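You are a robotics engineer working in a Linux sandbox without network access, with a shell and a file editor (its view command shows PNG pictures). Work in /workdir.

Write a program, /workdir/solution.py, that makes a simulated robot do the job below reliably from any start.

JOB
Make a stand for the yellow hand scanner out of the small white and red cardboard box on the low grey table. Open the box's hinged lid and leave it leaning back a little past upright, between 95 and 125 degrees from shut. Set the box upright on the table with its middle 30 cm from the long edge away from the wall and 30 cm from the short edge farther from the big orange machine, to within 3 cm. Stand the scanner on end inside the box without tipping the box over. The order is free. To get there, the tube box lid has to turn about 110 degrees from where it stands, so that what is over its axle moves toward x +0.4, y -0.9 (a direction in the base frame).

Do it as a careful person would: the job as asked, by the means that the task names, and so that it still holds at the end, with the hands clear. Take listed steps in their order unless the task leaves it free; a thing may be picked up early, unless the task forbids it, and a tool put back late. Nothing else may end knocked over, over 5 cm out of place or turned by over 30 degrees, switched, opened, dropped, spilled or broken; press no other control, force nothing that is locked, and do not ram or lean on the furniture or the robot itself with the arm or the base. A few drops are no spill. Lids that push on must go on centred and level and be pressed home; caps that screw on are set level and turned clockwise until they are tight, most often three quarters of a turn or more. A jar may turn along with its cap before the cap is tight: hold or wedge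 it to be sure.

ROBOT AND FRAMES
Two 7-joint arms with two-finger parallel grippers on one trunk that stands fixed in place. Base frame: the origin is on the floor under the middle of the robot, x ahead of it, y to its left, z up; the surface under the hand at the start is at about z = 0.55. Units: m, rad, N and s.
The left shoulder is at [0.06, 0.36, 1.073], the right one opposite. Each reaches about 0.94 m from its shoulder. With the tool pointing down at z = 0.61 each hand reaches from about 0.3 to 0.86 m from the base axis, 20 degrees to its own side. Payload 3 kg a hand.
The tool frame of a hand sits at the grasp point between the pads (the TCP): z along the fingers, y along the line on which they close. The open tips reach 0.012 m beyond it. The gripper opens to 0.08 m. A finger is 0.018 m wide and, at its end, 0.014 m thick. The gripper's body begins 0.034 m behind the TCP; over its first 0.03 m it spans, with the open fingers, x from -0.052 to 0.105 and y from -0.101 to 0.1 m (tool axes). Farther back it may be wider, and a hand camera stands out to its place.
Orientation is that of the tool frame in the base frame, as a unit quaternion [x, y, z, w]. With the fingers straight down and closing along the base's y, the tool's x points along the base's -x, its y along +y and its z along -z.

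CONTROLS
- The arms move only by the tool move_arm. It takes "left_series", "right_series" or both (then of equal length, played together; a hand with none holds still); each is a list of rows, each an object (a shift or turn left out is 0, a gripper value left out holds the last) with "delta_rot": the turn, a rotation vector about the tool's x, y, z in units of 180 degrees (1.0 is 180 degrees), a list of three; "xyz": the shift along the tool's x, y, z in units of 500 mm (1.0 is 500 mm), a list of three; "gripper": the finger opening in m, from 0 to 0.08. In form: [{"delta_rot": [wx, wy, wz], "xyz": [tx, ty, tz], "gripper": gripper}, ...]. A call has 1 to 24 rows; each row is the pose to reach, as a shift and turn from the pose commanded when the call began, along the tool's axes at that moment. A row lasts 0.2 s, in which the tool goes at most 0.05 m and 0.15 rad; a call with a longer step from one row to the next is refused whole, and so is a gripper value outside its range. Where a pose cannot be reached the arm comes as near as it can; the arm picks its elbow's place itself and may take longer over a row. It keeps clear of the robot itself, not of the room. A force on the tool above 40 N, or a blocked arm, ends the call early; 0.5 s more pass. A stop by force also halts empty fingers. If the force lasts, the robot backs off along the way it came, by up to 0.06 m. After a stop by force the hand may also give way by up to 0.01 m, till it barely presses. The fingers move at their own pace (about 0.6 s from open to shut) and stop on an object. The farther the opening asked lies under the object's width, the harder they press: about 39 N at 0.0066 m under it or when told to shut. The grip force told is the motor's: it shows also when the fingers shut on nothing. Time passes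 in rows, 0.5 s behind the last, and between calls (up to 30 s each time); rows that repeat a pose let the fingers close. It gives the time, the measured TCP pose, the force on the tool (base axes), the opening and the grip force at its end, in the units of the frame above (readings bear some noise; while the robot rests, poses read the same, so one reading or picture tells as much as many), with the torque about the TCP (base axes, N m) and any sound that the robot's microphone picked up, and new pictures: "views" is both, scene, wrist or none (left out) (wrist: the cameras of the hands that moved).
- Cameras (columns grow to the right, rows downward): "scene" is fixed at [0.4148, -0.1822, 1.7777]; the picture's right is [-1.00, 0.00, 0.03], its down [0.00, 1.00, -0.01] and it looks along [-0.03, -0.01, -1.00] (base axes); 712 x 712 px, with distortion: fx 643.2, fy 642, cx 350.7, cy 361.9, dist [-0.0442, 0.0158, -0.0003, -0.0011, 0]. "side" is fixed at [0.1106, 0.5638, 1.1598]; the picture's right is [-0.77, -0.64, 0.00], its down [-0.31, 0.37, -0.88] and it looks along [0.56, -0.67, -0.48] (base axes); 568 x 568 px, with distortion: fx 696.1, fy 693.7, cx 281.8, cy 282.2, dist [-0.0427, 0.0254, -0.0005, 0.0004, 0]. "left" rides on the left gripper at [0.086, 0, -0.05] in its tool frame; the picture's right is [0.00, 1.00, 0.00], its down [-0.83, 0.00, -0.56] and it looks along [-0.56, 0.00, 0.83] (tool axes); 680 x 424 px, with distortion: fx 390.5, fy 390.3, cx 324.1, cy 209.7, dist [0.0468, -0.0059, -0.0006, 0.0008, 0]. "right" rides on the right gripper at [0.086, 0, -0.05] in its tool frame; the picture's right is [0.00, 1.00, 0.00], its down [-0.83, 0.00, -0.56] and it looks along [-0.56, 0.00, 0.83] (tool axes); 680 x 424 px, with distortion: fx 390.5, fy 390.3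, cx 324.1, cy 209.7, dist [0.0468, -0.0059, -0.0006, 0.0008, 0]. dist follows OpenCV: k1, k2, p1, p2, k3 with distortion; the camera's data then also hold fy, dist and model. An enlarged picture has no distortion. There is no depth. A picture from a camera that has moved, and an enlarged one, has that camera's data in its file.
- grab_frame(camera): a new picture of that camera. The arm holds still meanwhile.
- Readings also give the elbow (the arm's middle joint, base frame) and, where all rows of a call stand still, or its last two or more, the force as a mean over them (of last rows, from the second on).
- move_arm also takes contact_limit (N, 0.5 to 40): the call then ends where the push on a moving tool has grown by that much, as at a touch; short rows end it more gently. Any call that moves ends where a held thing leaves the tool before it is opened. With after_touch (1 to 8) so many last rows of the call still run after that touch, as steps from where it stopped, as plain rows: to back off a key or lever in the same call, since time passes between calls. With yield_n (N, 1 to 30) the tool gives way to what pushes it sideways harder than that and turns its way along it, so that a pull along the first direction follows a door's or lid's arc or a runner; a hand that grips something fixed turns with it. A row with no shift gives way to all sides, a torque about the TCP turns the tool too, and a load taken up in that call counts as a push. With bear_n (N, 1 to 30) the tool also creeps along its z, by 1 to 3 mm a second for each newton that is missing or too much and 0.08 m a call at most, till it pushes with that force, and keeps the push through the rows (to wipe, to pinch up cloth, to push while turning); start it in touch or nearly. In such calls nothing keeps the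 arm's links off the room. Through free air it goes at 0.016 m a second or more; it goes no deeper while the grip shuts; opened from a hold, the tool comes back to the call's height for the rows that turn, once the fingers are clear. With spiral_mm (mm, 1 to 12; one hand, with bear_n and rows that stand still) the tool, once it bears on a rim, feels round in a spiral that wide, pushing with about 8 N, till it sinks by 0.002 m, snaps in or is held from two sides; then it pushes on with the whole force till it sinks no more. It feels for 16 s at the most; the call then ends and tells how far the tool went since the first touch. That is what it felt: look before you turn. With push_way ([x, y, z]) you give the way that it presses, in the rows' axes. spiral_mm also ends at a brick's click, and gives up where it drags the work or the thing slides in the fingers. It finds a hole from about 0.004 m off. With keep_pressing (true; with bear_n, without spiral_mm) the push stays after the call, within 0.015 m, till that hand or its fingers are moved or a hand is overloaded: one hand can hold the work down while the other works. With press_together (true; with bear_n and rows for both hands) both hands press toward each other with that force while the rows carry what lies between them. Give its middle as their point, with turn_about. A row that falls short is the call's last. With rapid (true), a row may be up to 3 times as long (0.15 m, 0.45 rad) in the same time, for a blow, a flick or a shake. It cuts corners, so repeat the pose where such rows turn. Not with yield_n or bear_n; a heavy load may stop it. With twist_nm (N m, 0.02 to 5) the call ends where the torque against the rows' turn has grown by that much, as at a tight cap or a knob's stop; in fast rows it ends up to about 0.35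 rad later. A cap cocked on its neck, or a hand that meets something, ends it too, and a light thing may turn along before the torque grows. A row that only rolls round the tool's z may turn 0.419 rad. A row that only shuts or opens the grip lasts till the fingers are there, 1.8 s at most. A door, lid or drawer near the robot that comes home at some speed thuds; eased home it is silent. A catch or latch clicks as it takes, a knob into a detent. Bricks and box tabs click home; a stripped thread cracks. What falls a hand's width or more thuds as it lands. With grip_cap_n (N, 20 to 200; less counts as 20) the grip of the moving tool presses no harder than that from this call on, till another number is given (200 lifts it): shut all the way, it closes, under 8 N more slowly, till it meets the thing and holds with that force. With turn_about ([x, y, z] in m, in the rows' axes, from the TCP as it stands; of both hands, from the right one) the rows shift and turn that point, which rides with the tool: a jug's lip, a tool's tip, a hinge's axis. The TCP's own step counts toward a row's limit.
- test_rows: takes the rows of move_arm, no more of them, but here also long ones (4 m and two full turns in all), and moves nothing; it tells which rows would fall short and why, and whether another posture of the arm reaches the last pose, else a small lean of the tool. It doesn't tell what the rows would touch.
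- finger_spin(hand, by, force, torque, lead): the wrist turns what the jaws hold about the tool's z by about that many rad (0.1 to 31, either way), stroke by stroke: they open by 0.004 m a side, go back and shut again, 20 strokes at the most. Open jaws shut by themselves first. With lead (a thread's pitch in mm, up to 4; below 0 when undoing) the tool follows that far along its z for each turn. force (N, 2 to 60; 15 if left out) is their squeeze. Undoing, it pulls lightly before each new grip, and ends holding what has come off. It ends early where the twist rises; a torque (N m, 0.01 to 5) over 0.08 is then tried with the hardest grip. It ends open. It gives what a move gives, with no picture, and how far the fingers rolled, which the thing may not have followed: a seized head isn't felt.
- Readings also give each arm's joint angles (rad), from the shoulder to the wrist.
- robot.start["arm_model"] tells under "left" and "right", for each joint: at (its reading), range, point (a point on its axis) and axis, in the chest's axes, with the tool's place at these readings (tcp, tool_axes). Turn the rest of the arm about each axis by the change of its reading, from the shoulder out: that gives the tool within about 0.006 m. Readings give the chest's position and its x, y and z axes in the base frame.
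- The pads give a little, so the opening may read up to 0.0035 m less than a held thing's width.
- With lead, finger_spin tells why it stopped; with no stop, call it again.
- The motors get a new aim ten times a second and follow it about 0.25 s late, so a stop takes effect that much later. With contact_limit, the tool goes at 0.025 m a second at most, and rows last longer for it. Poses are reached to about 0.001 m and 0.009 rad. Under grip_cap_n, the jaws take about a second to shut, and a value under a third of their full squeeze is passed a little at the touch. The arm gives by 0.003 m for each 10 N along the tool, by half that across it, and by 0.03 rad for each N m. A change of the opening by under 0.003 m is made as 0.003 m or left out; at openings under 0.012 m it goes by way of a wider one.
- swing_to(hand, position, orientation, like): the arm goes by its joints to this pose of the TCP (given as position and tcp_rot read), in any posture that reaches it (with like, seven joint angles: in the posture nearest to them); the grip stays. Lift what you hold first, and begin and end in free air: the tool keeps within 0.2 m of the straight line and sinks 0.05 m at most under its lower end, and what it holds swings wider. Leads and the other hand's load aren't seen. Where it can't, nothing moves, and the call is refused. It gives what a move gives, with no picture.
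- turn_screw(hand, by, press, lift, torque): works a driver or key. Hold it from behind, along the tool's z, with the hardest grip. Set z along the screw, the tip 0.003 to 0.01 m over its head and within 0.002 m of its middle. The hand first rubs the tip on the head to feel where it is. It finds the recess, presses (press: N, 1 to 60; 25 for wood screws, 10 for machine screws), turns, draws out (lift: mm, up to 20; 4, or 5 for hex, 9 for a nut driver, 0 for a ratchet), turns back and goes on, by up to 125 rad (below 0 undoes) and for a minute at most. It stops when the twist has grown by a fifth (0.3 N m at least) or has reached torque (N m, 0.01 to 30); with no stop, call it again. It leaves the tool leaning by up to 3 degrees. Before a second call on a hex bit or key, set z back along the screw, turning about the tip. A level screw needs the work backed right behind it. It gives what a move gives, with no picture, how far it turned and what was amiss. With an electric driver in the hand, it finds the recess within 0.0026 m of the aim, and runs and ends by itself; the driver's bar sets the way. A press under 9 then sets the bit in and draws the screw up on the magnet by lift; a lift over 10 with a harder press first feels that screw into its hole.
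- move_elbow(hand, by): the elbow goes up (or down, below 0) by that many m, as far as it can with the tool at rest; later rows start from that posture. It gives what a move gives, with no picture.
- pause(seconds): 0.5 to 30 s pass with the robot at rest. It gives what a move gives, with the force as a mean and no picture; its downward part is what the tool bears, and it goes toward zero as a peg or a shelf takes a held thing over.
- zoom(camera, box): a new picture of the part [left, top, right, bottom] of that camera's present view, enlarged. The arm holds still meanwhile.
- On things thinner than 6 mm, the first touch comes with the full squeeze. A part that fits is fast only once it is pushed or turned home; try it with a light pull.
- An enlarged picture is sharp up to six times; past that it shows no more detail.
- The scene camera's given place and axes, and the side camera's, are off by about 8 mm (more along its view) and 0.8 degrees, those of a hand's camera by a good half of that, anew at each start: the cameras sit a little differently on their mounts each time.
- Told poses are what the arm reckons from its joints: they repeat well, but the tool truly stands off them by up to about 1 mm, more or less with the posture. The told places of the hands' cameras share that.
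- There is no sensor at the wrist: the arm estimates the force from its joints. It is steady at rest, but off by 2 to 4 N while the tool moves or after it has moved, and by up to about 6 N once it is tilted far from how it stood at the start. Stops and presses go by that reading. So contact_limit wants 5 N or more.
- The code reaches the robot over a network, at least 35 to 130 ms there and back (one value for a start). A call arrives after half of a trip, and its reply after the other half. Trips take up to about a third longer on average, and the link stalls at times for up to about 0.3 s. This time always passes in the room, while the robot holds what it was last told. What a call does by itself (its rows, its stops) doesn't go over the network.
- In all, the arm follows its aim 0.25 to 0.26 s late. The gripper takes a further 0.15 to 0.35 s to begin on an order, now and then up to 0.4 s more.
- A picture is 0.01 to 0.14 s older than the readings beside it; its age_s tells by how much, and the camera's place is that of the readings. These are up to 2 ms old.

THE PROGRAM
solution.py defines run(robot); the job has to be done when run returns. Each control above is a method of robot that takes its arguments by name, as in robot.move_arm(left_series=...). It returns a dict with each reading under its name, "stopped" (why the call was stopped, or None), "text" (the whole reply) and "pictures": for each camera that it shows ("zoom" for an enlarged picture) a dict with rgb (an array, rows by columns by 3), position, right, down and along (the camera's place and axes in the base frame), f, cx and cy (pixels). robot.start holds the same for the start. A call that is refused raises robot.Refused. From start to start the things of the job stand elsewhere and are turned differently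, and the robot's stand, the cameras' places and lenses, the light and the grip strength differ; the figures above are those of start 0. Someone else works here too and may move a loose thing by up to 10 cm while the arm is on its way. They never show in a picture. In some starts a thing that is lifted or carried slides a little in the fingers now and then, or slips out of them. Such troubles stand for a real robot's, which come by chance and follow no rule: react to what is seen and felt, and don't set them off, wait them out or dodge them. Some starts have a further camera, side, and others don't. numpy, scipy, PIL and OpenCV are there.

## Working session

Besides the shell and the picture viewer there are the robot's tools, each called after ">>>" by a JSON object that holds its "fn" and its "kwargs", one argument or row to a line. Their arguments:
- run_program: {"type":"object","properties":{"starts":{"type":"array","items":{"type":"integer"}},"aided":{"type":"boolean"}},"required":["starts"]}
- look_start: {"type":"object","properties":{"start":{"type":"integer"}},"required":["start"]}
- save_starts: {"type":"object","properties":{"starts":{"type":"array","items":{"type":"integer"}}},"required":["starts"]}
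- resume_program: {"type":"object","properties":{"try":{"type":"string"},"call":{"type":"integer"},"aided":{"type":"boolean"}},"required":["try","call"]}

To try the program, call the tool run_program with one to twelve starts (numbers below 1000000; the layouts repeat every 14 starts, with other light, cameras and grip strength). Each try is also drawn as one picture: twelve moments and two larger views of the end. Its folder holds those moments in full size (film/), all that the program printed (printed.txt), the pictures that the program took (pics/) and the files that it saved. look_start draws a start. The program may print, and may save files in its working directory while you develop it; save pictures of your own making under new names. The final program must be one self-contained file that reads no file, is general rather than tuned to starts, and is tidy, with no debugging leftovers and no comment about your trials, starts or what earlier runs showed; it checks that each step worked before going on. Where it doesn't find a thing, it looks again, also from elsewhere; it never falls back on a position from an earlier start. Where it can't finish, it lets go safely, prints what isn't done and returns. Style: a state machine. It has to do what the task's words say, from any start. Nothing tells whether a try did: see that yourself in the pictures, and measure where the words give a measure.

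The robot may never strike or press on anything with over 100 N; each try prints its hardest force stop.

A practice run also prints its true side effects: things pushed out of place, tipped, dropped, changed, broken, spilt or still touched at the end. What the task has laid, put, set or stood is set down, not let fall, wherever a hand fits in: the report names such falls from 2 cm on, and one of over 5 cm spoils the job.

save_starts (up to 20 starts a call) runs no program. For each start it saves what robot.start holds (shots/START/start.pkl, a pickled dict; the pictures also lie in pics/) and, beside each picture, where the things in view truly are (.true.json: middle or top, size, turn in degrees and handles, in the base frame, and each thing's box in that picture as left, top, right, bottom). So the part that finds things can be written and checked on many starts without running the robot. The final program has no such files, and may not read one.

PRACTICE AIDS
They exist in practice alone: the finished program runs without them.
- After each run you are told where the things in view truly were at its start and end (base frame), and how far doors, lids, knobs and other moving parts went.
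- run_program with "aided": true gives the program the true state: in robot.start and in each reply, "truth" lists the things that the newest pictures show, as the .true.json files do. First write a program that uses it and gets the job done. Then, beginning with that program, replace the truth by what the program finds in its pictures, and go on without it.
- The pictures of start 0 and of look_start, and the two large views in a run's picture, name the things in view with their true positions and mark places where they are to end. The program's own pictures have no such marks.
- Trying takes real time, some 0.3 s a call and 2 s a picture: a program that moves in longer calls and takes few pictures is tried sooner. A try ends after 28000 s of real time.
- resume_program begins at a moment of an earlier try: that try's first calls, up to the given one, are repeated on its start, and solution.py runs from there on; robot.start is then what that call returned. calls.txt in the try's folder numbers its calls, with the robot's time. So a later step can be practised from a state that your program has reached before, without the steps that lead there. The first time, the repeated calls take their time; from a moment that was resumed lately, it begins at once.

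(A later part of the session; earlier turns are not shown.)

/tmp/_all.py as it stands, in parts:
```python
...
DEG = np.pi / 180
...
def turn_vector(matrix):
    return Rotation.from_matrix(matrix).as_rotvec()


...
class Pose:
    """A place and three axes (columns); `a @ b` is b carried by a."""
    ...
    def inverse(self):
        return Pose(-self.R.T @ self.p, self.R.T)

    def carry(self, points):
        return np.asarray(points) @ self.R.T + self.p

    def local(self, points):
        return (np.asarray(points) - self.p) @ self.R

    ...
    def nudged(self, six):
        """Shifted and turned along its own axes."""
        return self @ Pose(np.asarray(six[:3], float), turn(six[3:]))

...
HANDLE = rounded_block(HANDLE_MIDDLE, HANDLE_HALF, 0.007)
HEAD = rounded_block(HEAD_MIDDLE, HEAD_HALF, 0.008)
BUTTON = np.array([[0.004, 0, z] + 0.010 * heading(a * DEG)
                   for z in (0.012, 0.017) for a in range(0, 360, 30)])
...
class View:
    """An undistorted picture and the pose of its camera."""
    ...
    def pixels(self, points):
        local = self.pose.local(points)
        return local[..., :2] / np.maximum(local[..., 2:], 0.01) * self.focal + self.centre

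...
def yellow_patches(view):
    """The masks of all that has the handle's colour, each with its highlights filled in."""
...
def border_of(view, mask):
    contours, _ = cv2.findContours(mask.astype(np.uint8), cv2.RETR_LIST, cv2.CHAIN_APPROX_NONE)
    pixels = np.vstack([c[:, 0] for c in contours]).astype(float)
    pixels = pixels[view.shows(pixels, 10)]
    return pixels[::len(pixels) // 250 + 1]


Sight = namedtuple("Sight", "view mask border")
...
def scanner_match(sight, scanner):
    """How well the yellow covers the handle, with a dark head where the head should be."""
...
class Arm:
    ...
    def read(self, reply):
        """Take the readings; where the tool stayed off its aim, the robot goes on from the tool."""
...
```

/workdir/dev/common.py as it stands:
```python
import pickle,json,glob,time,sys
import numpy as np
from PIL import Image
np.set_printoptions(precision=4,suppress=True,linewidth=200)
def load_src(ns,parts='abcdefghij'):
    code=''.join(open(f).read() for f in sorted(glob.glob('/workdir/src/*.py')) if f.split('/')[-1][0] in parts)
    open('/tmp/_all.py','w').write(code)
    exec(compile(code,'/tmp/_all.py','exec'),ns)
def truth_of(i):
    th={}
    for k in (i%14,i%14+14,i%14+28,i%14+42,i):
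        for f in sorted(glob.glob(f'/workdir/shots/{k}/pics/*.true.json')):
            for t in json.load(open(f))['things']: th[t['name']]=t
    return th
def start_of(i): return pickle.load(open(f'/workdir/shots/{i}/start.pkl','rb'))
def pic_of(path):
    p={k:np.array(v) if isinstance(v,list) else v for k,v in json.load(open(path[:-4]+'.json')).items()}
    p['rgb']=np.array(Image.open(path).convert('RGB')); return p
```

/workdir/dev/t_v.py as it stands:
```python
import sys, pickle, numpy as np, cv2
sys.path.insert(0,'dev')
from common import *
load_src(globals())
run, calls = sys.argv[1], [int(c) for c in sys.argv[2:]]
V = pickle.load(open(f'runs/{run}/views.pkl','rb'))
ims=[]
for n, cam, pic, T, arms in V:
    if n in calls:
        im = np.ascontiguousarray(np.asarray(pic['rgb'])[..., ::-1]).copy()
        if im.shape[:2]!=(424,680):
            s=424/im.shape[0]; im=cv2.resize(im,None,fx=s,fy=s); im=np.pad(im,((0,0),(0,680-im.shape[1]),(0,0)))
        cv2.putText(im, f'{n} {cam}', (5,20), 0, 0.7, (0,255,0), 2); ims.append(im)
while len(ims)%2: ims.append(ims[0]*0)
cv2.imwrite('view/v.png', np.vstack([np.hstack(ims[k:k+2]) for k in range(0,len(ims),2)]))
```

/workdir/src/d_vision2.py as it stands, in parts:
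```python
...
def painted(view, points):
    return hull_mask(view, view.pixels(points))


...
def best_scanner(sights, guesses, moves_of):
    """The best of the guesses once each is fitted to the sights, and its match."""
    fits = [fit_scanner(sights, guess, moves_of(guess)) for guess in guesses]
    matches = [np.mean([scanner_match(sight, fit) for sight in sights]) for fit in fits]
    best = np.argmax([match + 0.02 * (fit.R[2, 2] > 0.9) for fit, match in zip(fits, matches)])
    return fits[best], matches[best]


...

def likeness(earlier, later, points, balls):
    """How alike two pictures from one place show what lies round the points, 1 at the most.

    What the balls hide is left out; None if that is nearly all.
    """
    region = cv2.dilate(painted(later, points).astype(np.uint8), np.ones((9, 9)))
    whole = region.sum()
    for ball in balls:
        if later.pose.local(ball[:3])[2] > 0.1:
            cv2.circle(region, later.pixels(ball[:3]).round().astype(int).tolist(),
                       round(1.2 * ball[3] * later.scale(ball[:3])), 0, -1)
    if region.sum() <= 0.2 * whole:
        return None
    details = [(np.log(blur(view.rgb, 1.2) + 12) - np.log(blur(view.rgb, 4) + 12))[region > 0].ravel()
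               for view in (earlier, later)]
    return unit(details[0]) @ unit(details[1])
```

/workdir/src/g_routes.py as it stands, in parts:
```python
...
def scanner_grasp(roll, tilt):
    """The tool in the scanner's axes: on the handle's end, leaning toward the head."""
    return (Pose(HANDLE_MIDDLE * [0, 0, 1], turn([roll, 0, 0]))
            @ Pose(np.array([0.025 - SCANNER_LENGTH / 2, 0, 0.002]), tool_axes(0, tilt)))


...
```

```bash
cd /workdir && for k in 0 3 5; do echo == $k; grep -E "spot_box|open_lid|likeness|find_box" runs/010_start$k/printed.txt | sed -n '5,18p' | sed -E 's/ sc \[.*//' | cut -c1-170; done; sed -n '24,34p' runs/010_start0/calls.txt | cut -c1-220; python3 dev/t_v.py 010_start3 28 29 30 42
```

```text
== 0
  [21 t=36.4] spot_box -> True m=0.98 Box(0.4479,-0.1406,f=113.7,lid=0.0) TRUE box [0.447, -0.14, 0.597] f=114 tilt 0 lid -0.0
  [26 t=41.5] spot_box -> True m=0.93 Box(0.4461,-0.1407,f=113.9,lid=0.0) TRUE box [0.447, -0.14, 0.597] f=114 tilt 0 lid -0.0
       likeness 0.798
  [32 t=59.2] open_lid -> State.INSPECT  (14.5s)
       find_box Box(0.4522,-0.1471,f=113.2,lid=5.4) 0.98
  [42 t=73.5] spot_box -> True m=0.98 Box(0.4522,-0.1471,f=113.2,lid=5.4) TRUE box [0.45, -0.146, 0.597] f=114 tilt 0 lid 5.4
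       likeness 0.810
  [54 t=109.2] open_lid -> State.INSPECT  (18.5s)
  [60 t=116.6] spot_box -> True m=0.94 Box(0.4573,-0.1607,f=112.3,lid=102.3) TRUE box [0.455, -0.16, 0.597] f=113 tilt 0 lid 104.6
       likeness 0.942
       likeness 0.823
  [80 t=160.4] spot_box -> True m=0.97 Box(0.5985,-0.1548,f=75.6,lid=103.2) TRUE box [0.597, -0.154, 0.597] f=77 tilt 0 lid 104.8
  [90 t=177.2] spot_box -> True m=0.96 Box(0.5934,-0.1487,f=76.7,lid=103.5) TRUE box [0.597, -0.154, 0.597] f=77 tilt 0 lid 104.8
  [93 t=180.8] spot_box -> True m=0.97 Box(0.5977,-0.1501,f=77.3,lid=104.1) TRUE box [0.597, -0.154, 0.597] f=77 tilt 0 lid 104.8
== 3
  [23 t=40.6] spot_box -> True m=0.97 Box(0.5926,0.0625,f=150.4,lid=0.0) TRUE box [0.593, 0.062, 0.597] f=151 tilt 0 lid -0.0
       find_box Box(0.4988,0.1429,f=-35.6,lid=5.1) 0.45
  [28 t=46.1] spot_box -> False m=-0.02 Box(0.5926,0.0625,f=150.4,lid=0.0) TRUE box [0.626, 0.106, 0.597] f=150 tilt 0 lid -0.0
       likeness 0.123
  [30] open_lid raised the box has been moved
       find_box Box(0.6257,0.1067,f=149.6,lid=-0.2) 0.98
  [37 t=68.7] spot_box -> True m=0.98 Box(0.6256,0.1067,f=149.6,lid=0.0) TRUE box [0.626, 0.106, 0.597] f=150 tilt 0 lid -0.0
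       find_box Box(0.5309,0.1600,f=150.5,lid=1.1) 0.41
  [42 t=85.2] spot_box -> False m=0.67 Box(0.6246,0.1075,f=149.6,lid=0.0) TRUE box [0.626, 0.106, 0.597] f=150 tilt 0 lid -0.0
       likeness 0.929
  [48 t=110.7] open_lid -> State.INSPECT  (44.3s)
  [54 t=117.7] spot_box -> True m=0.96 Box(0.6352,0.1009,f=148.9,lid=95.8) TRUE box [0.635, 0.1, 0.597] f=150 tilt 0 lid 97.5
       likeness 0.981
  [62 t=130.4] open_lid -> State.INSPECT  (11.7s)
== 5
  [12 t=31.6] spot_box -> True m=0.91 Box(0.5770,-0.2139,f=-165.6,lid=6.1) TRUE box [0.579, -0.216, 0.597] f=-165 tilt 0 lid -0.0
  [21 t=45.0] spot_box -> True m=0.98 Box(0.5803,-0.2166,f=-164.4,lid=0.0) TRUE box [0.579, -0.216, 0.597] f=-165 tilt 0 lid -0.0
  [28 t=53.2] spot_box -> True m=0.91 Box(0.5783,-0.2149,f=-164.8,lid=0.0) TRUE box [0.579, -0.216, 0.597] f=-165 tilt 0 lid -0.0
       likeness 0.971
  [34 t=70.8] open_lid -> State.INSPECT  (19.2s)
       find_box Box(0.5880,-0.2148,f=-164.1,lid=15.0) 0.98
  [44 t=84.0] spot_box -> True m=0.98 Box(0.5880,-0.2148,f=-164.1,lid=15.0) TRUE box [0.586, -0.214, 0.597] f=-165 tilt 0 lid 15.4
       likeness 0.932
  [55 t=115.5] open_lid -> State.INSPECT  (17.1s)
  [65 t=128.6] spot_box -> True m=0.96 Box(0.6025,-0.2112,f=-163.7,lid=101.3) TRUE box [0.601, -0.211, 0.597] f=-164 tilt 0 lid 103.9
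       likeness 0.962
       likeness 0.853
  [87 t=173.8] spot_box -> True m=0.96 Box(0.6527,-0.0994,f=-95.3,lid=102.4) TRUE box [0.651, -0.099, 0.597] f=-96 tilt 0 lid 104.1
       likeness 0.957
24 39.7 s swing_to
25 41.5 s move_arm
26 41.6 s grab_frame
27 45.0 s move_arm
28 45.1 s grab_frame
29 50.6 s move_arm
30 56.0 s move_arm
31 57.4 s move_arm
32 59.2 s move_arm
33 61.1 s swing_to
34 62.8 s swing_to
```

View /workdir/view/v.png

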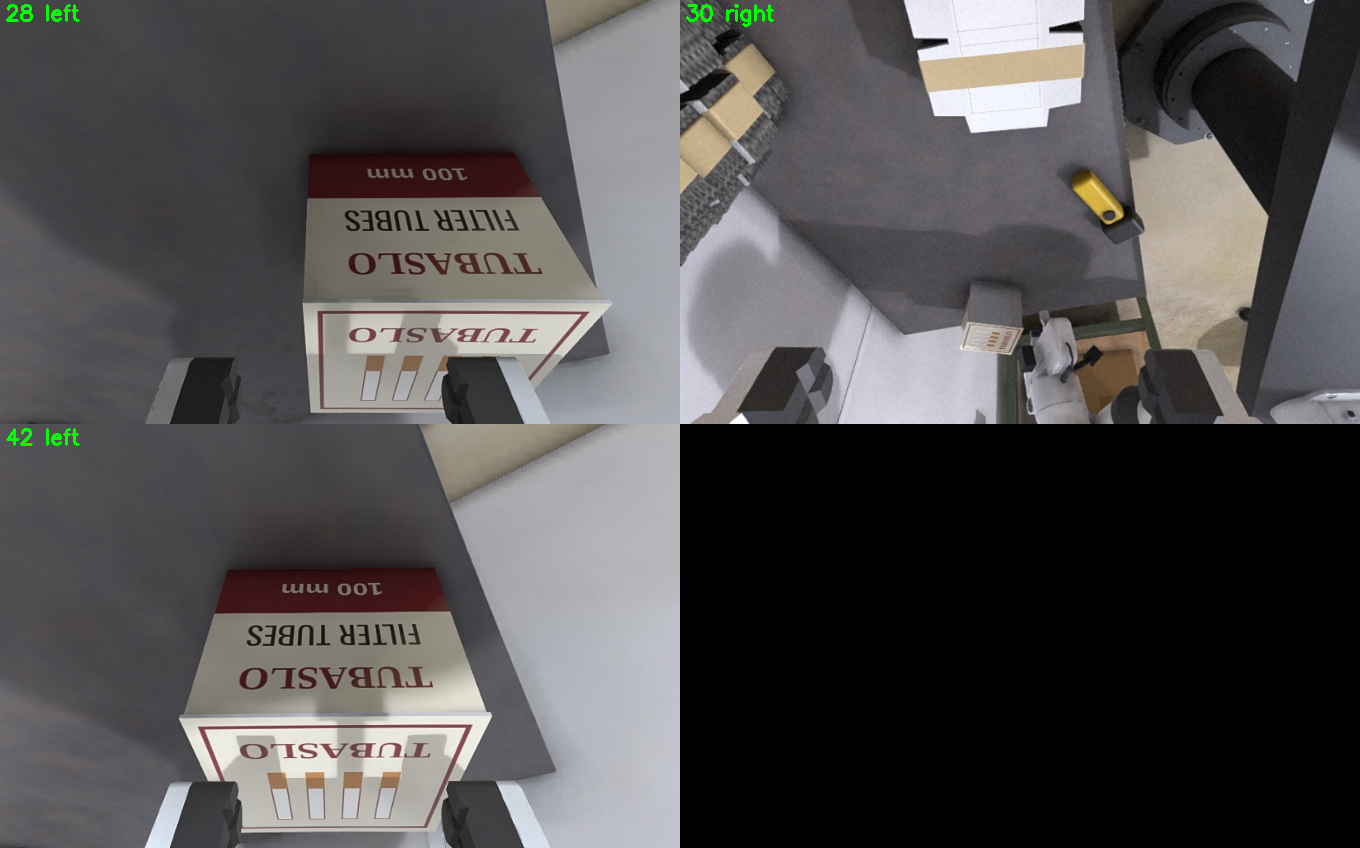

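```bash
cd /workdir && for d in runs/00[2-5]*; do echo "== $d"; wc -l $d/solution.py; grep -n -E "bear_n|tilt" $d/solution.py | head -8 | cut -c1-200; tail -n 22 $d/printed.txt | cut -c1-190; done; ls dev
```

```text
== runs/002_start10
83 runs/002_start10/solution.py
74:    for tilt,dist,dz,side in ((0,0.10,0.03,0.0),(30,0.10,-0.0,0.0),(30,0.07,-0.0,0.05)):
75:        t=np.radians(tilt)
left_joint angles: [0.274, 1.066, 0.206, 1.504, -0.328, 0.604, -0.85]
left_elbow: [0.3591, 0.258, 1.1549]
right_position: [0.4197, -0.4498, 0.9]
right_tcp_rot: [0.001, 1.0, 0.0, 0.0]
right_wrist_force: [-0.4, -0.8, -0.5]
right_ft_torque: [0.05, -0.19, 0.11]
right_grip_width: 0.0799
right_grip_force: 0.0
right_joint angles: [-0.051, -0.197, -0.211, 2.813, -0.082, 0.522, -0.183]
right_elbow: [0.076, -0.378, 1.399]
left joints allow a turn about the tool's z of: [3.142, -3.491]
chest position: [-0.0003, 0.0001, 1.0729]
chest axes: [[1.0, 0.0, 0.0002], [0.0, 1.0, 0.0], [-0.0002, 0.0, 1.0]]
Traceback (most recent call last):
  File "solution.py", line 82, in run
    zoom_at(b,'side',r['pictures']['side'],p+UP*0.03,100)
                     ~~~~~~~~~~~~~^^^^^^^^
KeyError: 'side'
== runs/003_start10
89 runs/003_start10/solution.py
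61:    print(tag,[(t['name'],t['centre'],t.get('yaw'),t.get('tilt'),t.get('now')) for t in r['truth'] if 'box' in t['name']])
 left t 20.1 p [0.6765, -0.0077, 0.7086] F [0.3, -0.3, 1.0] w 0.05 0.0 q [0.223, 1.066, 0.298, 1.515, 1.112, 0.506, 0.991] stop None
th 40 [('tube box lid', [0.68, -0.065, 0.678], None, None, 35.7), ('tube box', [0.679, -0.055, 0.597], -176.0, 0, None)]
 left t 22.8 p [0.6773, -0.033, 0.7315] F [0.9, 1.8, 0.2] w 0.05 0.1 q [0.26, 1.038, 0.302, 1.506, 1.101, 0.496, 1.044] stop None
th 60 [('tube box lid', [0.68, -0.078, 0.69], None, None, 53.9), ('tube box', [0.679, -0.055, 0.597], -176.0, 0, None)]
 left t 25.4 p [0.6794, -0.0644, 0.7426] F [-0.2, 0.2, 0.8] w 0.05 0.0 q [0.321, 1.052, 0.284, 1.445, 1.066, 0.499, 1.136] stop None
th 80 [('tube box lid', [0.682, -0.094, 0.698], None, None, 72.7), ('tube box', [0.679, -0.055, 0.597], -176.0, 0, None)]
 left t 28.1 p [0.682, -0.0981, 0.7429] F [0.8, -0.5, 0.0] w 0.05 0.1 q [0.38, 1.105, 0.272, 1.351, 1.038, 0.49, 1.204] stop None
th 100 [('tube box lid', [0.683, -0.113, 0.7], None, None, 92.3), ('tube box', [0.679, -0.055, 0.597], -176.0, 0, None)]
 left t 29.7 p [0.6832, -0.113, 0.7389] F [0.4, 0.2, 0.9] w 0.05 0.1 q [0.414, 1.141, 0.258, 1.29, 1.016, 0.501, 1.255] stop None
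th 110 [('tube box lid', [0.684, -0.122, 0.699], None, None, 101.8), ('tube box', [0.679, -0.055, 0.597], -176.0, 0, None)]
Traceback (most recent call last):
  File "solution.py", line 88, in run
    b.move(h,[(p+f*0.08+UP*0.05,R)],views='both'); show(b,'off')
                                                   ~~~~^^^^^^^^^
  File "solution.py", line 61, in show
    print(tag,[(t['name'],t['centre'],t.get('yaw'),t.get('tilt'),t.get('now')) for t in r['truth'] if 'box' in t['name']])
                          ~^^^^^^^^^^
KeyError: 'centre'
== runs/004_start10
111 runs/004_start10/solution.py
65:    print(tag,[(t['name'],t['centre'],t.get('yaw'),t.get('tilt'),t.get('now')) for t in r['truth'] if key in t['name'] and 'centre' in t])
77:    for tilt in (30,20,10):
79:        t=np.radians(tilt)
84:        b.move(h,[at(0.106,-0.012)],step=0.005); r=show(b,f'tilt {tilt} pushed')
85:        b.move(h,[at(0.106,0.0)],step=0.004); r=show(b,f'tilt {tilt} up')
86:        b.move(h,[at(0.104,0.012),at(0.098,0.03),at(0.09,0.045)],step=0.005); r=show(b,f'tilt {tilt} up2')
87:        b.move(h,[at(0.15,0.04)],step=0.02); r=show(b,f'tilt {tilt} off')
88:        robot.pause(seconds=10); r=show(b,f'tilt {tilt} later')
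chest position: [-0.0001, 0.0001, 1.0729]
chest axes: [[1.0, 0.0, 0.0], [0.0, 1.0, 0.0], [0.0, 0.0, 1.0]]
stops so far: 1, the hardest at 40 N
stopped in row 5 (left hand): the force on the tool changed by as much as was asked; the commanded pose now lies on the row's line, as far along as the tool got
 left t 82.4 p [0.6237, -0.078, 0.6593] err [0.7 0.2 0. ] F [1.8, 0.8, 3.8] w 0.0799 0.1 q [0.956, 1.241, -0.387, 1.269, 0.557, 0.74, 2.026] stop None
drag x [('tube box lid', [0.627, -0.077, 0.646], None, None, -0.0), ('tube box', [0.627, -0.079, 0.597], -177.0, 0, None)]
 left t 84.1 p [0.6239, -0.1267, 0.6592] err [ 0.2  1.3 -0.1] F [-0.7, 2.6, 4.8] w 0.0799 0.0 q [1.031, 1.393, -0.531, 1.018, 0.689, 0.892, 2.093] stop None
drag y [('tube box lid', [0.627, -0.125, 0.646], None, None, -0.0), ('tube box', [0.627, -0.127, 0.597], -176.0, 0, None)]
 left t 87.0 p [0.6238, -0.1272, 0.6592] err [-0.1 -0.5  0. ] F [0.4, 0.1, 4.1] w 0.0799 0.1 q [0.995, 1.37, -0.459, 1.026, 0.607, 0.866, 1.316] stop None
turn [('tube box lid', [0.629, -0.128, 0.646], None, None, -0.0), ('tube box', [0.629, -0.13, 0.597], 174.0, 0, None)]
end [('tube box lid', [0.629, -0.128, 0.646], None, None, -0.0), ('tube box', [0.629, -0.13, 0.597], 174.0, 0, None)]
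 right t 93.8 p [0.5004, -0.1997, 0.9701] err [0.4 0.3 0.1] F [2.8, 1.7, -1.4] w 0.0799 0.0 q [0.264, -0.014, -0.201, 2.494, 1.222, 1.077, -2.374] stop None
 left t 95.6 p [0.4994, 0.1501, 0.8501] err [-0.6  0.1  0.1] F [0.0, 0.2, 1.2] w 0.0799 0.0 q [0.988, 0.265, -0.51, 2.436, 0.278, 0.487, 0.246] stop None
Traceback (most recent call last):
  File "solution.py", line 111, in run
    pickle.dump((r['pictures']['right'],b.meas('left'),r['left_joint angles']),open(f'portrait{yaw}.pkl','wb'))
                                                       ~^^^^^^^^^^^^^^^^^^^^^
KeyError: 'left_joint angles'
== runs/005_start10
106 runs/005_start10/solution.py
65:    print(tag,[(t['name'],t['centre'],t.get('yaw'),t.get('tilt'),t.get('now')) for t in r['truth'] if key in t['name'] and 'centre' in t])
 left t 19.4 p [0.4065, 0.0266, 0.7379] err [ 0.9 28.3  9.7] F [0.3, 0.2, 0.2] w 0.0799 0.1 q [0.374, 0.567, 0.321, 2.431, 0.012, 0.117, 0.951] stop None
 left t 23.8 p [0.4628, 0.0794, 0.7305] err [ 2.1 26.   2.3] F [0.1, -0.3, 0.5] w 0.0799 0.1 q [0.021, 0.661, 0.426, 2.318, -0.923, 0.248, -0.682] stop None
 left t 26.9 p [0.4269, 0.0874, 0.9656] err [ 0.8 60.9  3.2] F [0.2, 1.0, 0.1] w 0.0799 0.1 q [-0.099, 0.148, 0.705, 2.169, 0.045, 1.286, 0.016] stop None
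 left t 29.7 p [0.4933, 0.0734, 0.721] err [ 2.2 23.9  3. ] F [-1.0, 1.6, 0.4] w 0.0799 0.0 q [-0.131, 0.908, 0.506, 1.939, 0.438, 0.904, 0.538] stop None
 left t 30.9 p [0.4943, 0.0603, 0.6319] err [ 3.2 10.8  3.9] F [1.0, 1.3, -0.5] w 0.0799 0.1 q [-0.072, 1.15, 0.469, 1.768, 0.389, 0.834, 0.511] stop None
 left t 32.3 p [0.4938, 0.0518, 0.5725] err [2.7 2.3 4.5] F [-0.9, 1.6, -0.9] w 0.0799 0.0 q [-0.019, 1.314, 0.442, 1.616, 0.374, 0.822, 0.492] stop None
at [('hand scanner', [0.446, 0.013, 0.568], -141.0, 0, None), ('scanner button', [0.442, 0.01, 0.582], None, None, -0.0)]
 left t 33.8 p [0.4933, 0.0519, 0.5727] err [2.2 2.4 4.7] F [-0.9, 2.7, 1.6] w 0.0364 44.1 q [-0.019, 1.312, 0.44, 1.618, 0.375, 0.822, 0.494] stop None
shut [('hand scanner', [0.445, 0.013, 0.57], -142.0, 4, None), ('scanner button', [0.441, 0.011, 0.584], None, None, -0.0)]
 left t 35.1 p [0.4934, 0.0583, 0.6116] err [2.3 8.8 3.6] F [-1.1, 1.4, -3.0] w 0.0356 44.4 q [-0.051, 1.201, 0.456, 1.728, 0.389, 0.822, 0.499] stop None
lift [('hand scanner', [0.446, 0.019, 0.606], -141.0, 7, None), ('scanner button', [0.441, 0.017, 0.619], None, None, -0.0)]
 left t 38.9 p [0.4934, 0.0581, 0.612] err [2.3 8.6 4. ] F [-1.6, 1.6, -3.5] w 0.0356 43.7 q [-0.052, 1.199, 0.457, 1.73, 0.389, 0.82, 0.499] stop None
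lift2 [('hand scanner', [0.446, 0.019, 0.606], -141.0, 7, None), ('scanner button', [0.44, 0.017, 0.62], None, None, -0.0)]
 left t 43.5 p [0.4812, 0.0256, 0.728] err [ 1.2 25.6 10. ] F [0.3, -1.4, 0.0] w 0.0356 43.3 q [1.806, 1.103, -0.86, 2.194, 0.316, 0.297, 1.719] stop None
turned [('hand scanner', [0.489, 0.024, 0.667], -34.0, 91, None), ('scanner button', [0.479, 0.014, 0.662], None, None, -0.0)]
stopped stopped in row 11 (left hand): the force on the tool changed by as much as was asked; the commanded pose now lies on the row's line, as far along as the tool got
 left t 46.5 p [0.4809, 0.02, 0.6945] err [0. 0. 0.] F [1.1, -0.4, 1.1] w 0.0356 44.4 q [1.778, 1.185, -0.815, 2.128, 0.333, 0.286, 1.759] stop stopped in row 11 (left hand): the force on th
down [('hand scanner', [0.489, 0.019, 0.633], -29.0, 92, None), ('scanner button', [0.48, 0.009, 0.628], None, None, -0.0)]
 left t 48.0 p [0.4809, 0.0199, 0.6945] err [ 0.  -0.1  0. ] F [1.4, -0.7, 0.8] w 0.0698 0.4 q [1.778, 1.187, -0.815, 2.128, 0.332, 0.286, 1.759] stop None
open [('hand scanner', [0.497, 0.014, 0.63], -98.0, 90, None), ('scanner button', [0.487, 0.005, 0.625], None, None, -0.0)]
off [('hand scanner', [0.496, 0.013, 0.63], -139.0, 90, None), ('scanner button', [0.485, 0.004, 0.625], None, None, -0.0)]
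later [('hand scanner', [0.496, 0.013, 0.63], -139.0, 90, None), ('scanner button', [0.485, 0.004, 0.625], None, None, -0.0)]
build.sh
common.py
debug.py
ev.sh
exp1.py
exp2.py
exp3.py
exp4.py
kin0.py
lib0.py
meas1.py
mont.py
mount10.npy
ov.py
t_box.py
t_col.py
t_plan.py
t_rect.py
t_sc.py
t_sc2.py
t_tab.py
t_v.py
t_why.py
```

```bash
cd /workdir && sed -n '76,104p' runs/004_start10/solution.py | cut -c1-200; grep -E "^(tilt|drag|turn|shut|closed|press|touch|end)" runs/004_start10/printed.txt | sed "s/'tube box lid'/L/; s/'tube box'/B/; s/None, //g" | cut -c1-130
```

```text
    r=robot.start
    for tilt in (30,20,10):
        c,f,a=boxpose(r); piv=c-f*0.054
        t=np.radians(tilt)
        R=frame_zx(-UP*np.cos(t)-f*np.sin(t),-f)
        tip=R@np.array([0.009,0,0.009])
        def at(d,z): return (piv+f*d+UP*z-tip,R)
        b.move(h,[at(0.13,0.08),at(0.125,-0.012)],grip=0.05); b.state(h)
        b.move(h,[at(0.106,-0.012)],step=0.005); r=show(b,f'tilt {tilt} pushed')
        b.move(h,[at(0.106,0.0)],step=0.004); r=show(b,f'tilt {tilt} up')
        b.move(h,[at(0.104,0.012),at(0.098,0.03),at(0.09,0.045)],step=0.005); r=show(b,f'tilt {tilt} up2')
        b.move(h,[at(0.15,0.04)],step=0.02); r=show(b,f'tilt {tilt} off')
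        robot.pause(seconds=10); r=show(b,f'tilt {tilt} later')
        c,f,a=boxpose(r); piv=c-f*0.054
        b.move(h,[at(0.15,0.09),at(0.07,0.09),at(0.09,0.05),at(0.09,0.005)],step=0.02); b.move(h,[at(0.09,0.08)]); r=show(b,f'tilt {tilt} shut')
    # press and drag
    c,f,a=boxpose(r)
    R=frame_zx(-UP,-f)
    b.move(h,[(c+UP*0.05,R),(c+UP*0.018,R)],grip=0.08); b.state(h)
    r=b.move(h,[(c+UP*0.006,R)],step=0.002,contact_limit=5); b.state(h); print(r['text'])
    p,_=b.meas(h); b.cmd[h]=b.meas(h)
    r=b.move(h,[(p+[-0.06,0,0],R)],step=0.01,bear_n=4); b.state(h); show(b,'drag x'); b.cmd[h]=b.meas(h)
    p,_=b.meas(h)
    r=b.move(h,[(p+[0,-0.05,0],R)],step=0.01,bear_n=4); b.state(h); show(b,'drag y'); b.cmd[h]=b.meas(h)
    p,_=b.meas(h)
    r=b.move(h,[(p,Rot.from_rotvec(UP*-0.8).as_matrix()@R)],turn=0.08,bear_n=4); b.state(h); show(b,'turn'); b.cmd[h]=b.meas(h)
    p,R=b.meas(h)
    b.move(h,[(p+UP*0.1,R),([0.5,0.15,0.9],frame_zx(-UP,[-1,0,0]))]); show(b,'end')
    # portraits of the left hand by the right camera
tilt 30 pushed [(L, [0.678, -0.041, 0.646], -0.0), (B, [0.678, -0.042, 0.597], -176.0, 0, None)]
tilt 30 up [(L, [0.678, -0.041, 0.647], 1.0), (B, [0.678, -0.043, 0.597], -176.0, 0, None)]
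tilt 30 up2 [(L, [0.679, -0.054, 0.668], 23.5), (B, [0.679, -0.05, 0.597], -176.0, 0, None)]
tilt 30 off [(L, [0.679, -0.054, 0.668], 23.5), (B, [0.679, -0.05, 0.597], -176.0, 0, None)]
tilt 30 later [(L, [0.679, -0.054, 0.668], 23.5), (B, [0.679, -0.05, 0.597], -176.0, 0, None)]
tilt 30 shut [(L, [0.678, -0.049, 0.646], -0.0), (B, [0.679, -0.05, 0.597], -176.0, 0, None)]
tilt 20 pushed [(L, [0.679, -0.052, 0.646], -0.0), (B, [0.679, -0.054, 0.597], -176.0, 0, None)]
tilt 20 up [(L, [0.679, -0.053, 0.647], 1.3), (B, [0.679, -0.054, 0.597], -176.0, 0, None)]
tilt 20 up2 [(L, [0.68, -0.067, 0.667], 22.7), (B, [0.68, -0.063, 0.597], -176.0, 0, None)]
tilt 20 off [(L, [0.68, -0.067, 0.667], 22.7), (B, [0.68, -0.063, 0.597], -176.0, 0, None)]
tilt 20 later [(L, [0.68, -0.067, 0.667], 22.7), (B, [0.68, -0.063, 0.597], -176.0, 0, None)]
tilt 20 shut [(L, [0.68, -0.063, 0.646], -0.0), (B, [0.68, -0.064, 0.597], -176.0, 0, None)]
tilt 10 pushed [(L, [0.68, -0.066, 0.646], -0.0), (B, [0.68, -0.067, 0.597], -176.0, 0, None)]
tilt 10 up [(L, [0.681, -0.067, 0.649], 2.6), (B, [0.681, -0.068, 0.597], -176.0, 0, None)]
tilt 10 up2 [(L, [0.681, -0.081, 0.667], 22.3), (B, [0.681, -0.078, 0.597], -176.0, 0, None)]
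tilt 10 off [(L, [0.681, -0.081, 0.667], 22.3), (B, [0.681, -0.078, 0.597], -176.0, 0, None)]
tilt 10 later [(L, [0.681, -0.081, 0.667], 22.3), (B, [0.681, -0.078, 0.597], -176.0, 0, None)]
tilt 10 shut [(L, [0.682, -0.076, 0.646], -0.0), (B, [0.682, -0.078, 0.597], -176.0, 0, None)]
drag x [(L, [0.627, -0.077, 0.646], -0.0), (B, [0.627, -0.079, 0.597], -177.0, 0, None)]
drag y [(L, [0.627, -0.125, 0.646], -0.0), (B, [0.627, -0.127, 0.597], -176.0, 0, None)]
turn [(L, [0.629, -0.128, 0.646], -0.0), (B, [0.629, -0.13, 0.597], 174.0, 0, None)]
end [(L, [0.629, -0.128, 0.646], -0.0), (B, [0.629, -0.13, 0.597], 174.0, 0, None)]
```

```bash
cd /workdir && cat > dev/t_g.py <<'E'
import sys, pickle, numpy as np, cv2
sys.path.insert(0,'dev')
from common import *
load_src(globals())
ims=[]
for spec in sys.argv[1:]:
    run,n,tilt=spec.split(':'); n=int(n)
    for k, cam, pic, T, arms in pickle.load(open(f'runs/{run}/views.pkl','rb')):
        if k!=n: continue
        hand,p,R,mount=[a for a in arms if a[0]==cam][0]
        v=View(pic,mount); sc=Pose(p,R)@scanner_grasp(0,float(tilt)*DEG).inverse()
        mask=max(yellow_patches(v),key=np.sum)
        im=np.ascontiguousarray(v.rgb[...,::-1].astype(np.uint8))
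        for pts,c in ((HANDLE,(0,255,0)),(HEAD,(255,255,0)),(BUTTON,(255,0,255))):
            cv2.polylines(im,[cv2.convexHull(v.pixels(sc.carry(pts)).round().astype(np.int32))],True,c,1)
        for q in border_of(v,mask): cv2.circle(im,tuple(int(x) for x in q),1,(0,0,255),-1)
        cv2.putText(im,spec+' %.2f'%scanner_match(Sight(v,mask,None),sc),(5,20),0,0.6,(0,255,0),2); ims.append(im)
while len(ims)%2: ims.append(ims[0]*0)
cv2.imwrite('view/v.png', np.vstack([np.hstack(ims[k:k+2]) for k in range(0,len(ims),2)]))
E
python3 dev/t_g.py 010_start0:113:32 010_start0:122:32 010_start1:83:22 010_start5:108:32
```

```text
(no output)
```

View /workdir/view/v.png

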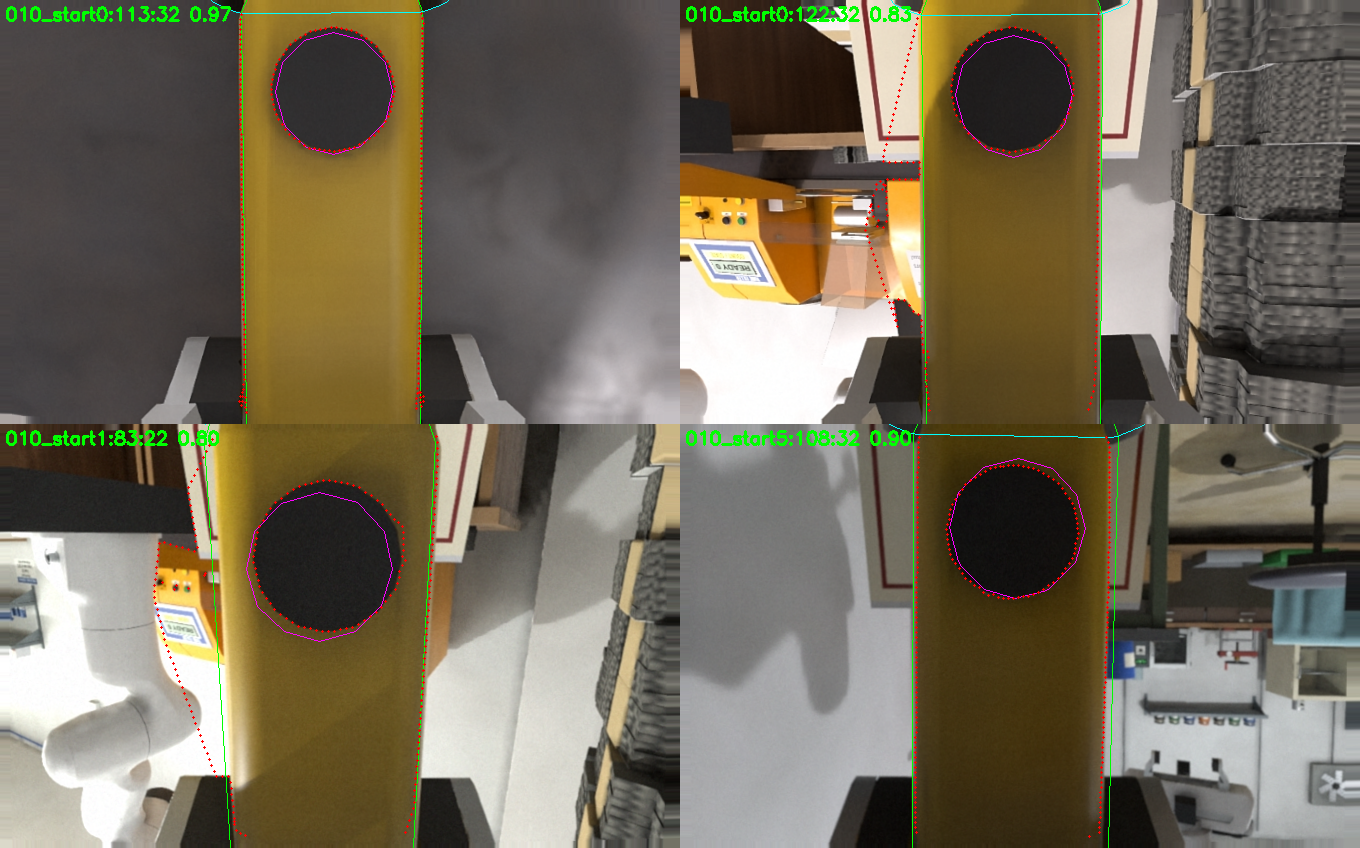

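```bash
cd /workdir && python3 - <<'E'
p='src/d_vision2.py'; s=open(p).read()
s=s.replace('''def likeness(''','''def find_held_scanner(view, expected, axis):
    """The scanner between fingers that close along `axis`, and its match; it may have slid or sagged.

    Only a band along the handle counts, since the machine behind it has much the same colour.
    """
    band = painted(view, expected.carry(HANDLE * [1.25, 1.2, 1.2] + [0.005, 0, 0]))
    mask = max((patch & band for patch in yellow_patches(view)), key=np.sum, default=band & False)
    if mask.sum() < 0.1 * band.sum():
        return expected, 0.0
    border = border_of(view, mask)
    inner = cv2.erode(band.astype(np.uint8), np.ones((5, 5))) > 0
    border = border[inner[tuple(border.T[::-1].astype(int))]]
    moves = np.zeros((4, 6))
    moves[:3, :3], moves[3, 3:] = 0.001 * np.eye(3), 0.02 * axis @ expected.R
    guesses = [expected.nudged([slide, 0, 0, 0, 0, 0]) for slide in (0, 0.01, 0.02)]
    return best_scanner([Sight(view, mask, border)], guesses, lambda _: moves)


def likeness(''')
open(p,'w').write(s)
E
cat > dev/t_g2.py <<'E'
import sys, pickle, re, numpy as np, cv2
sys.path.insert(0,'dev')
from common import *
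load_src(globals())
for run in sys.argv[1:]:
    txt=open(f'runs/{run}/printed.txt').read()
    calls=[int(m) for m in re.findall(r'\[(\d+) t=[\d.]+\] check_grasp',txt)]
    tilt=np.arcsin(float(re.findall(r'PICK_SCANNER.*x=\[ *[-\d.]+ +[-\d.]+ +([-\d.]+)',txt)[0]))
    for k, cam, pic, T, arms in pickle.load(open(f'runs/{run}/views.pkl','rb')):
        if k not in calls: continue
        hand,p,R,mount=[a for a in arms if a[0]==cam][0]
        v=View(pic,mount); tool=Pose(p,R); sc=tool@scanner_grasp(0,tilt).inverse()
        est,m=find_held_scanner(v,sc,R[:,1]); d=sc.inverse()@est; g=est.inverse()@tool
        print(run,k,'tilt %.0f'%(tilt/DEG),'m %.2f'%m,'dp',np.round(d.p*1000,1),'pitch %.1f'%(turn_vector(d.R)[1]/DEG),'| true dp',np.round(1000*sc.local(T['hand scanner']['centre']),1), 'true tilt',T['hand scanner']['tilt'],'nominal %.1f'%(np.arccos(sc.R[2,2])/DEG))
E
python3 dev/t_g2.py 009_start10 010_start0 010_start1 010_start2 010_start3 010_start5
```

```text
009_start10 74 tilt 45 m 0.97 dp [ 1.4 -0.6 -1.8] pitch 0.0 | true dp [0.4 0.  0.3] true tilt 0 nominal 0.2
009_start10 81 tilt 45 m 0.95 dp [ 1.2 -0.3 -0.9] pitch 1.0 | true dp [ 0.  -0.2  1. ] true tilt 90 nominal 89.9
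009_start10 83 tilt 45 m 0.93 dp [ 0.9 -0.4 -0.4] pitch 1.3 | true dp [-0.5 -0.3  0.3] true tilt 89 nominal 89.1
010_start0 113 tilt 32 m 0.98 dp [0.6 0.3 1.3] pitch -1.8 | true dp [ 1.4 -0.  -0. ] true tilt 0 nominal 0.2
010_start0 120 tilt 32 m 0.92 dp [1.9 0.8 1.9] pitch -4.7 | true dp [ 1.7 -0.2  0.5] true tilt 92 nominal 92.1
010_start0 122 tilt 32 m 0.92 dp [1.6 0.7 1.6] pitch -4.7 | true dp [2.1 0.1 0.4] true tilt 95 nominal 95.0
010_start1 74 tilt 22 m 0.98 dp [ 0.4 -0.  -1.7] pitch -0.9 | true dp [-0.8  1.2 -0.4] true tilt 0 nominal 0.3
010_start1 81 tilt 22 m 0.88 dp [ 1.6 -0.3 -0.1] pitch -3.1 | true dp [-0.3  0.3  0.9] true tilt 91 nominal 91.0
010_start1 83 tilt 22 m 0.87 dp [ 2.6 -0.5  0.4] pitch -4.4 | true dp [ 0.2 -0.1  0.9] true tilt 92 nominal 92.3
010_start2 89 tilt 32 m 0.98 dp [ 1.5 -0.1 -1. ] pitch -1.3 | true dp [0.6 0.5 0.1] true tilt 0 nominal 0.2
010_start2 96 tilt 32 m 0.97 dp [ 1.3 -0.5 -2.1] pitch -3.0 | true dp [-0.1 -0.4 -0.5] true tilt 91 nominal 91.1
010_start2 98 tilt 32 m 0.97 dp [ 1.9 -0.2 -2.3] pitch -3.6 | true dp [ 0.1 -0.2 -1.1] true tilt 93 nominal 92.8
010_start3 97 tilt 22 m 0.98 dp [-0.2 -0.8 -2.7] pitch -0.1 | true dp [-0.5 -0.1  0.1] true tilt 0 nominal 0.1
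010_start3 104 tilt 22 m 0.88 dp [ 1.3 -0.8 -0.8] pitch -2.5 | true dp [-1.  -0.3 -0.4] true tilt 90 nominal 90.1
010_start3 106 tilt 22 m 0.88 dp [ 1.8 -0.1 -0.3] pitch -3.5 | true dp [-0.9  0.3 -0.5] true tilt 93 nominal 92.9
010_start5 98 tilt 32 m 0.97 dp [ 0.6  0.1 -1.8] pitch -0.9 | true dp [-0.6 -1.   0. ] true tilt 0 nominal 0.4
010_start5 106 tilt 32 m 0.97 dp [ 0.2  0.3 -2.7] pitch 0.2 | true dp [-0.8 -0.1 -0.4] true tilt 91 nominal 90.9
010_start5 108 tilt 32 m 0.97 dp [ 0.6  0.4 -3.4] pitch -1.5 | true dp [-0.6 -1.1  0. ] true tilt 90 nominal 90.2
```

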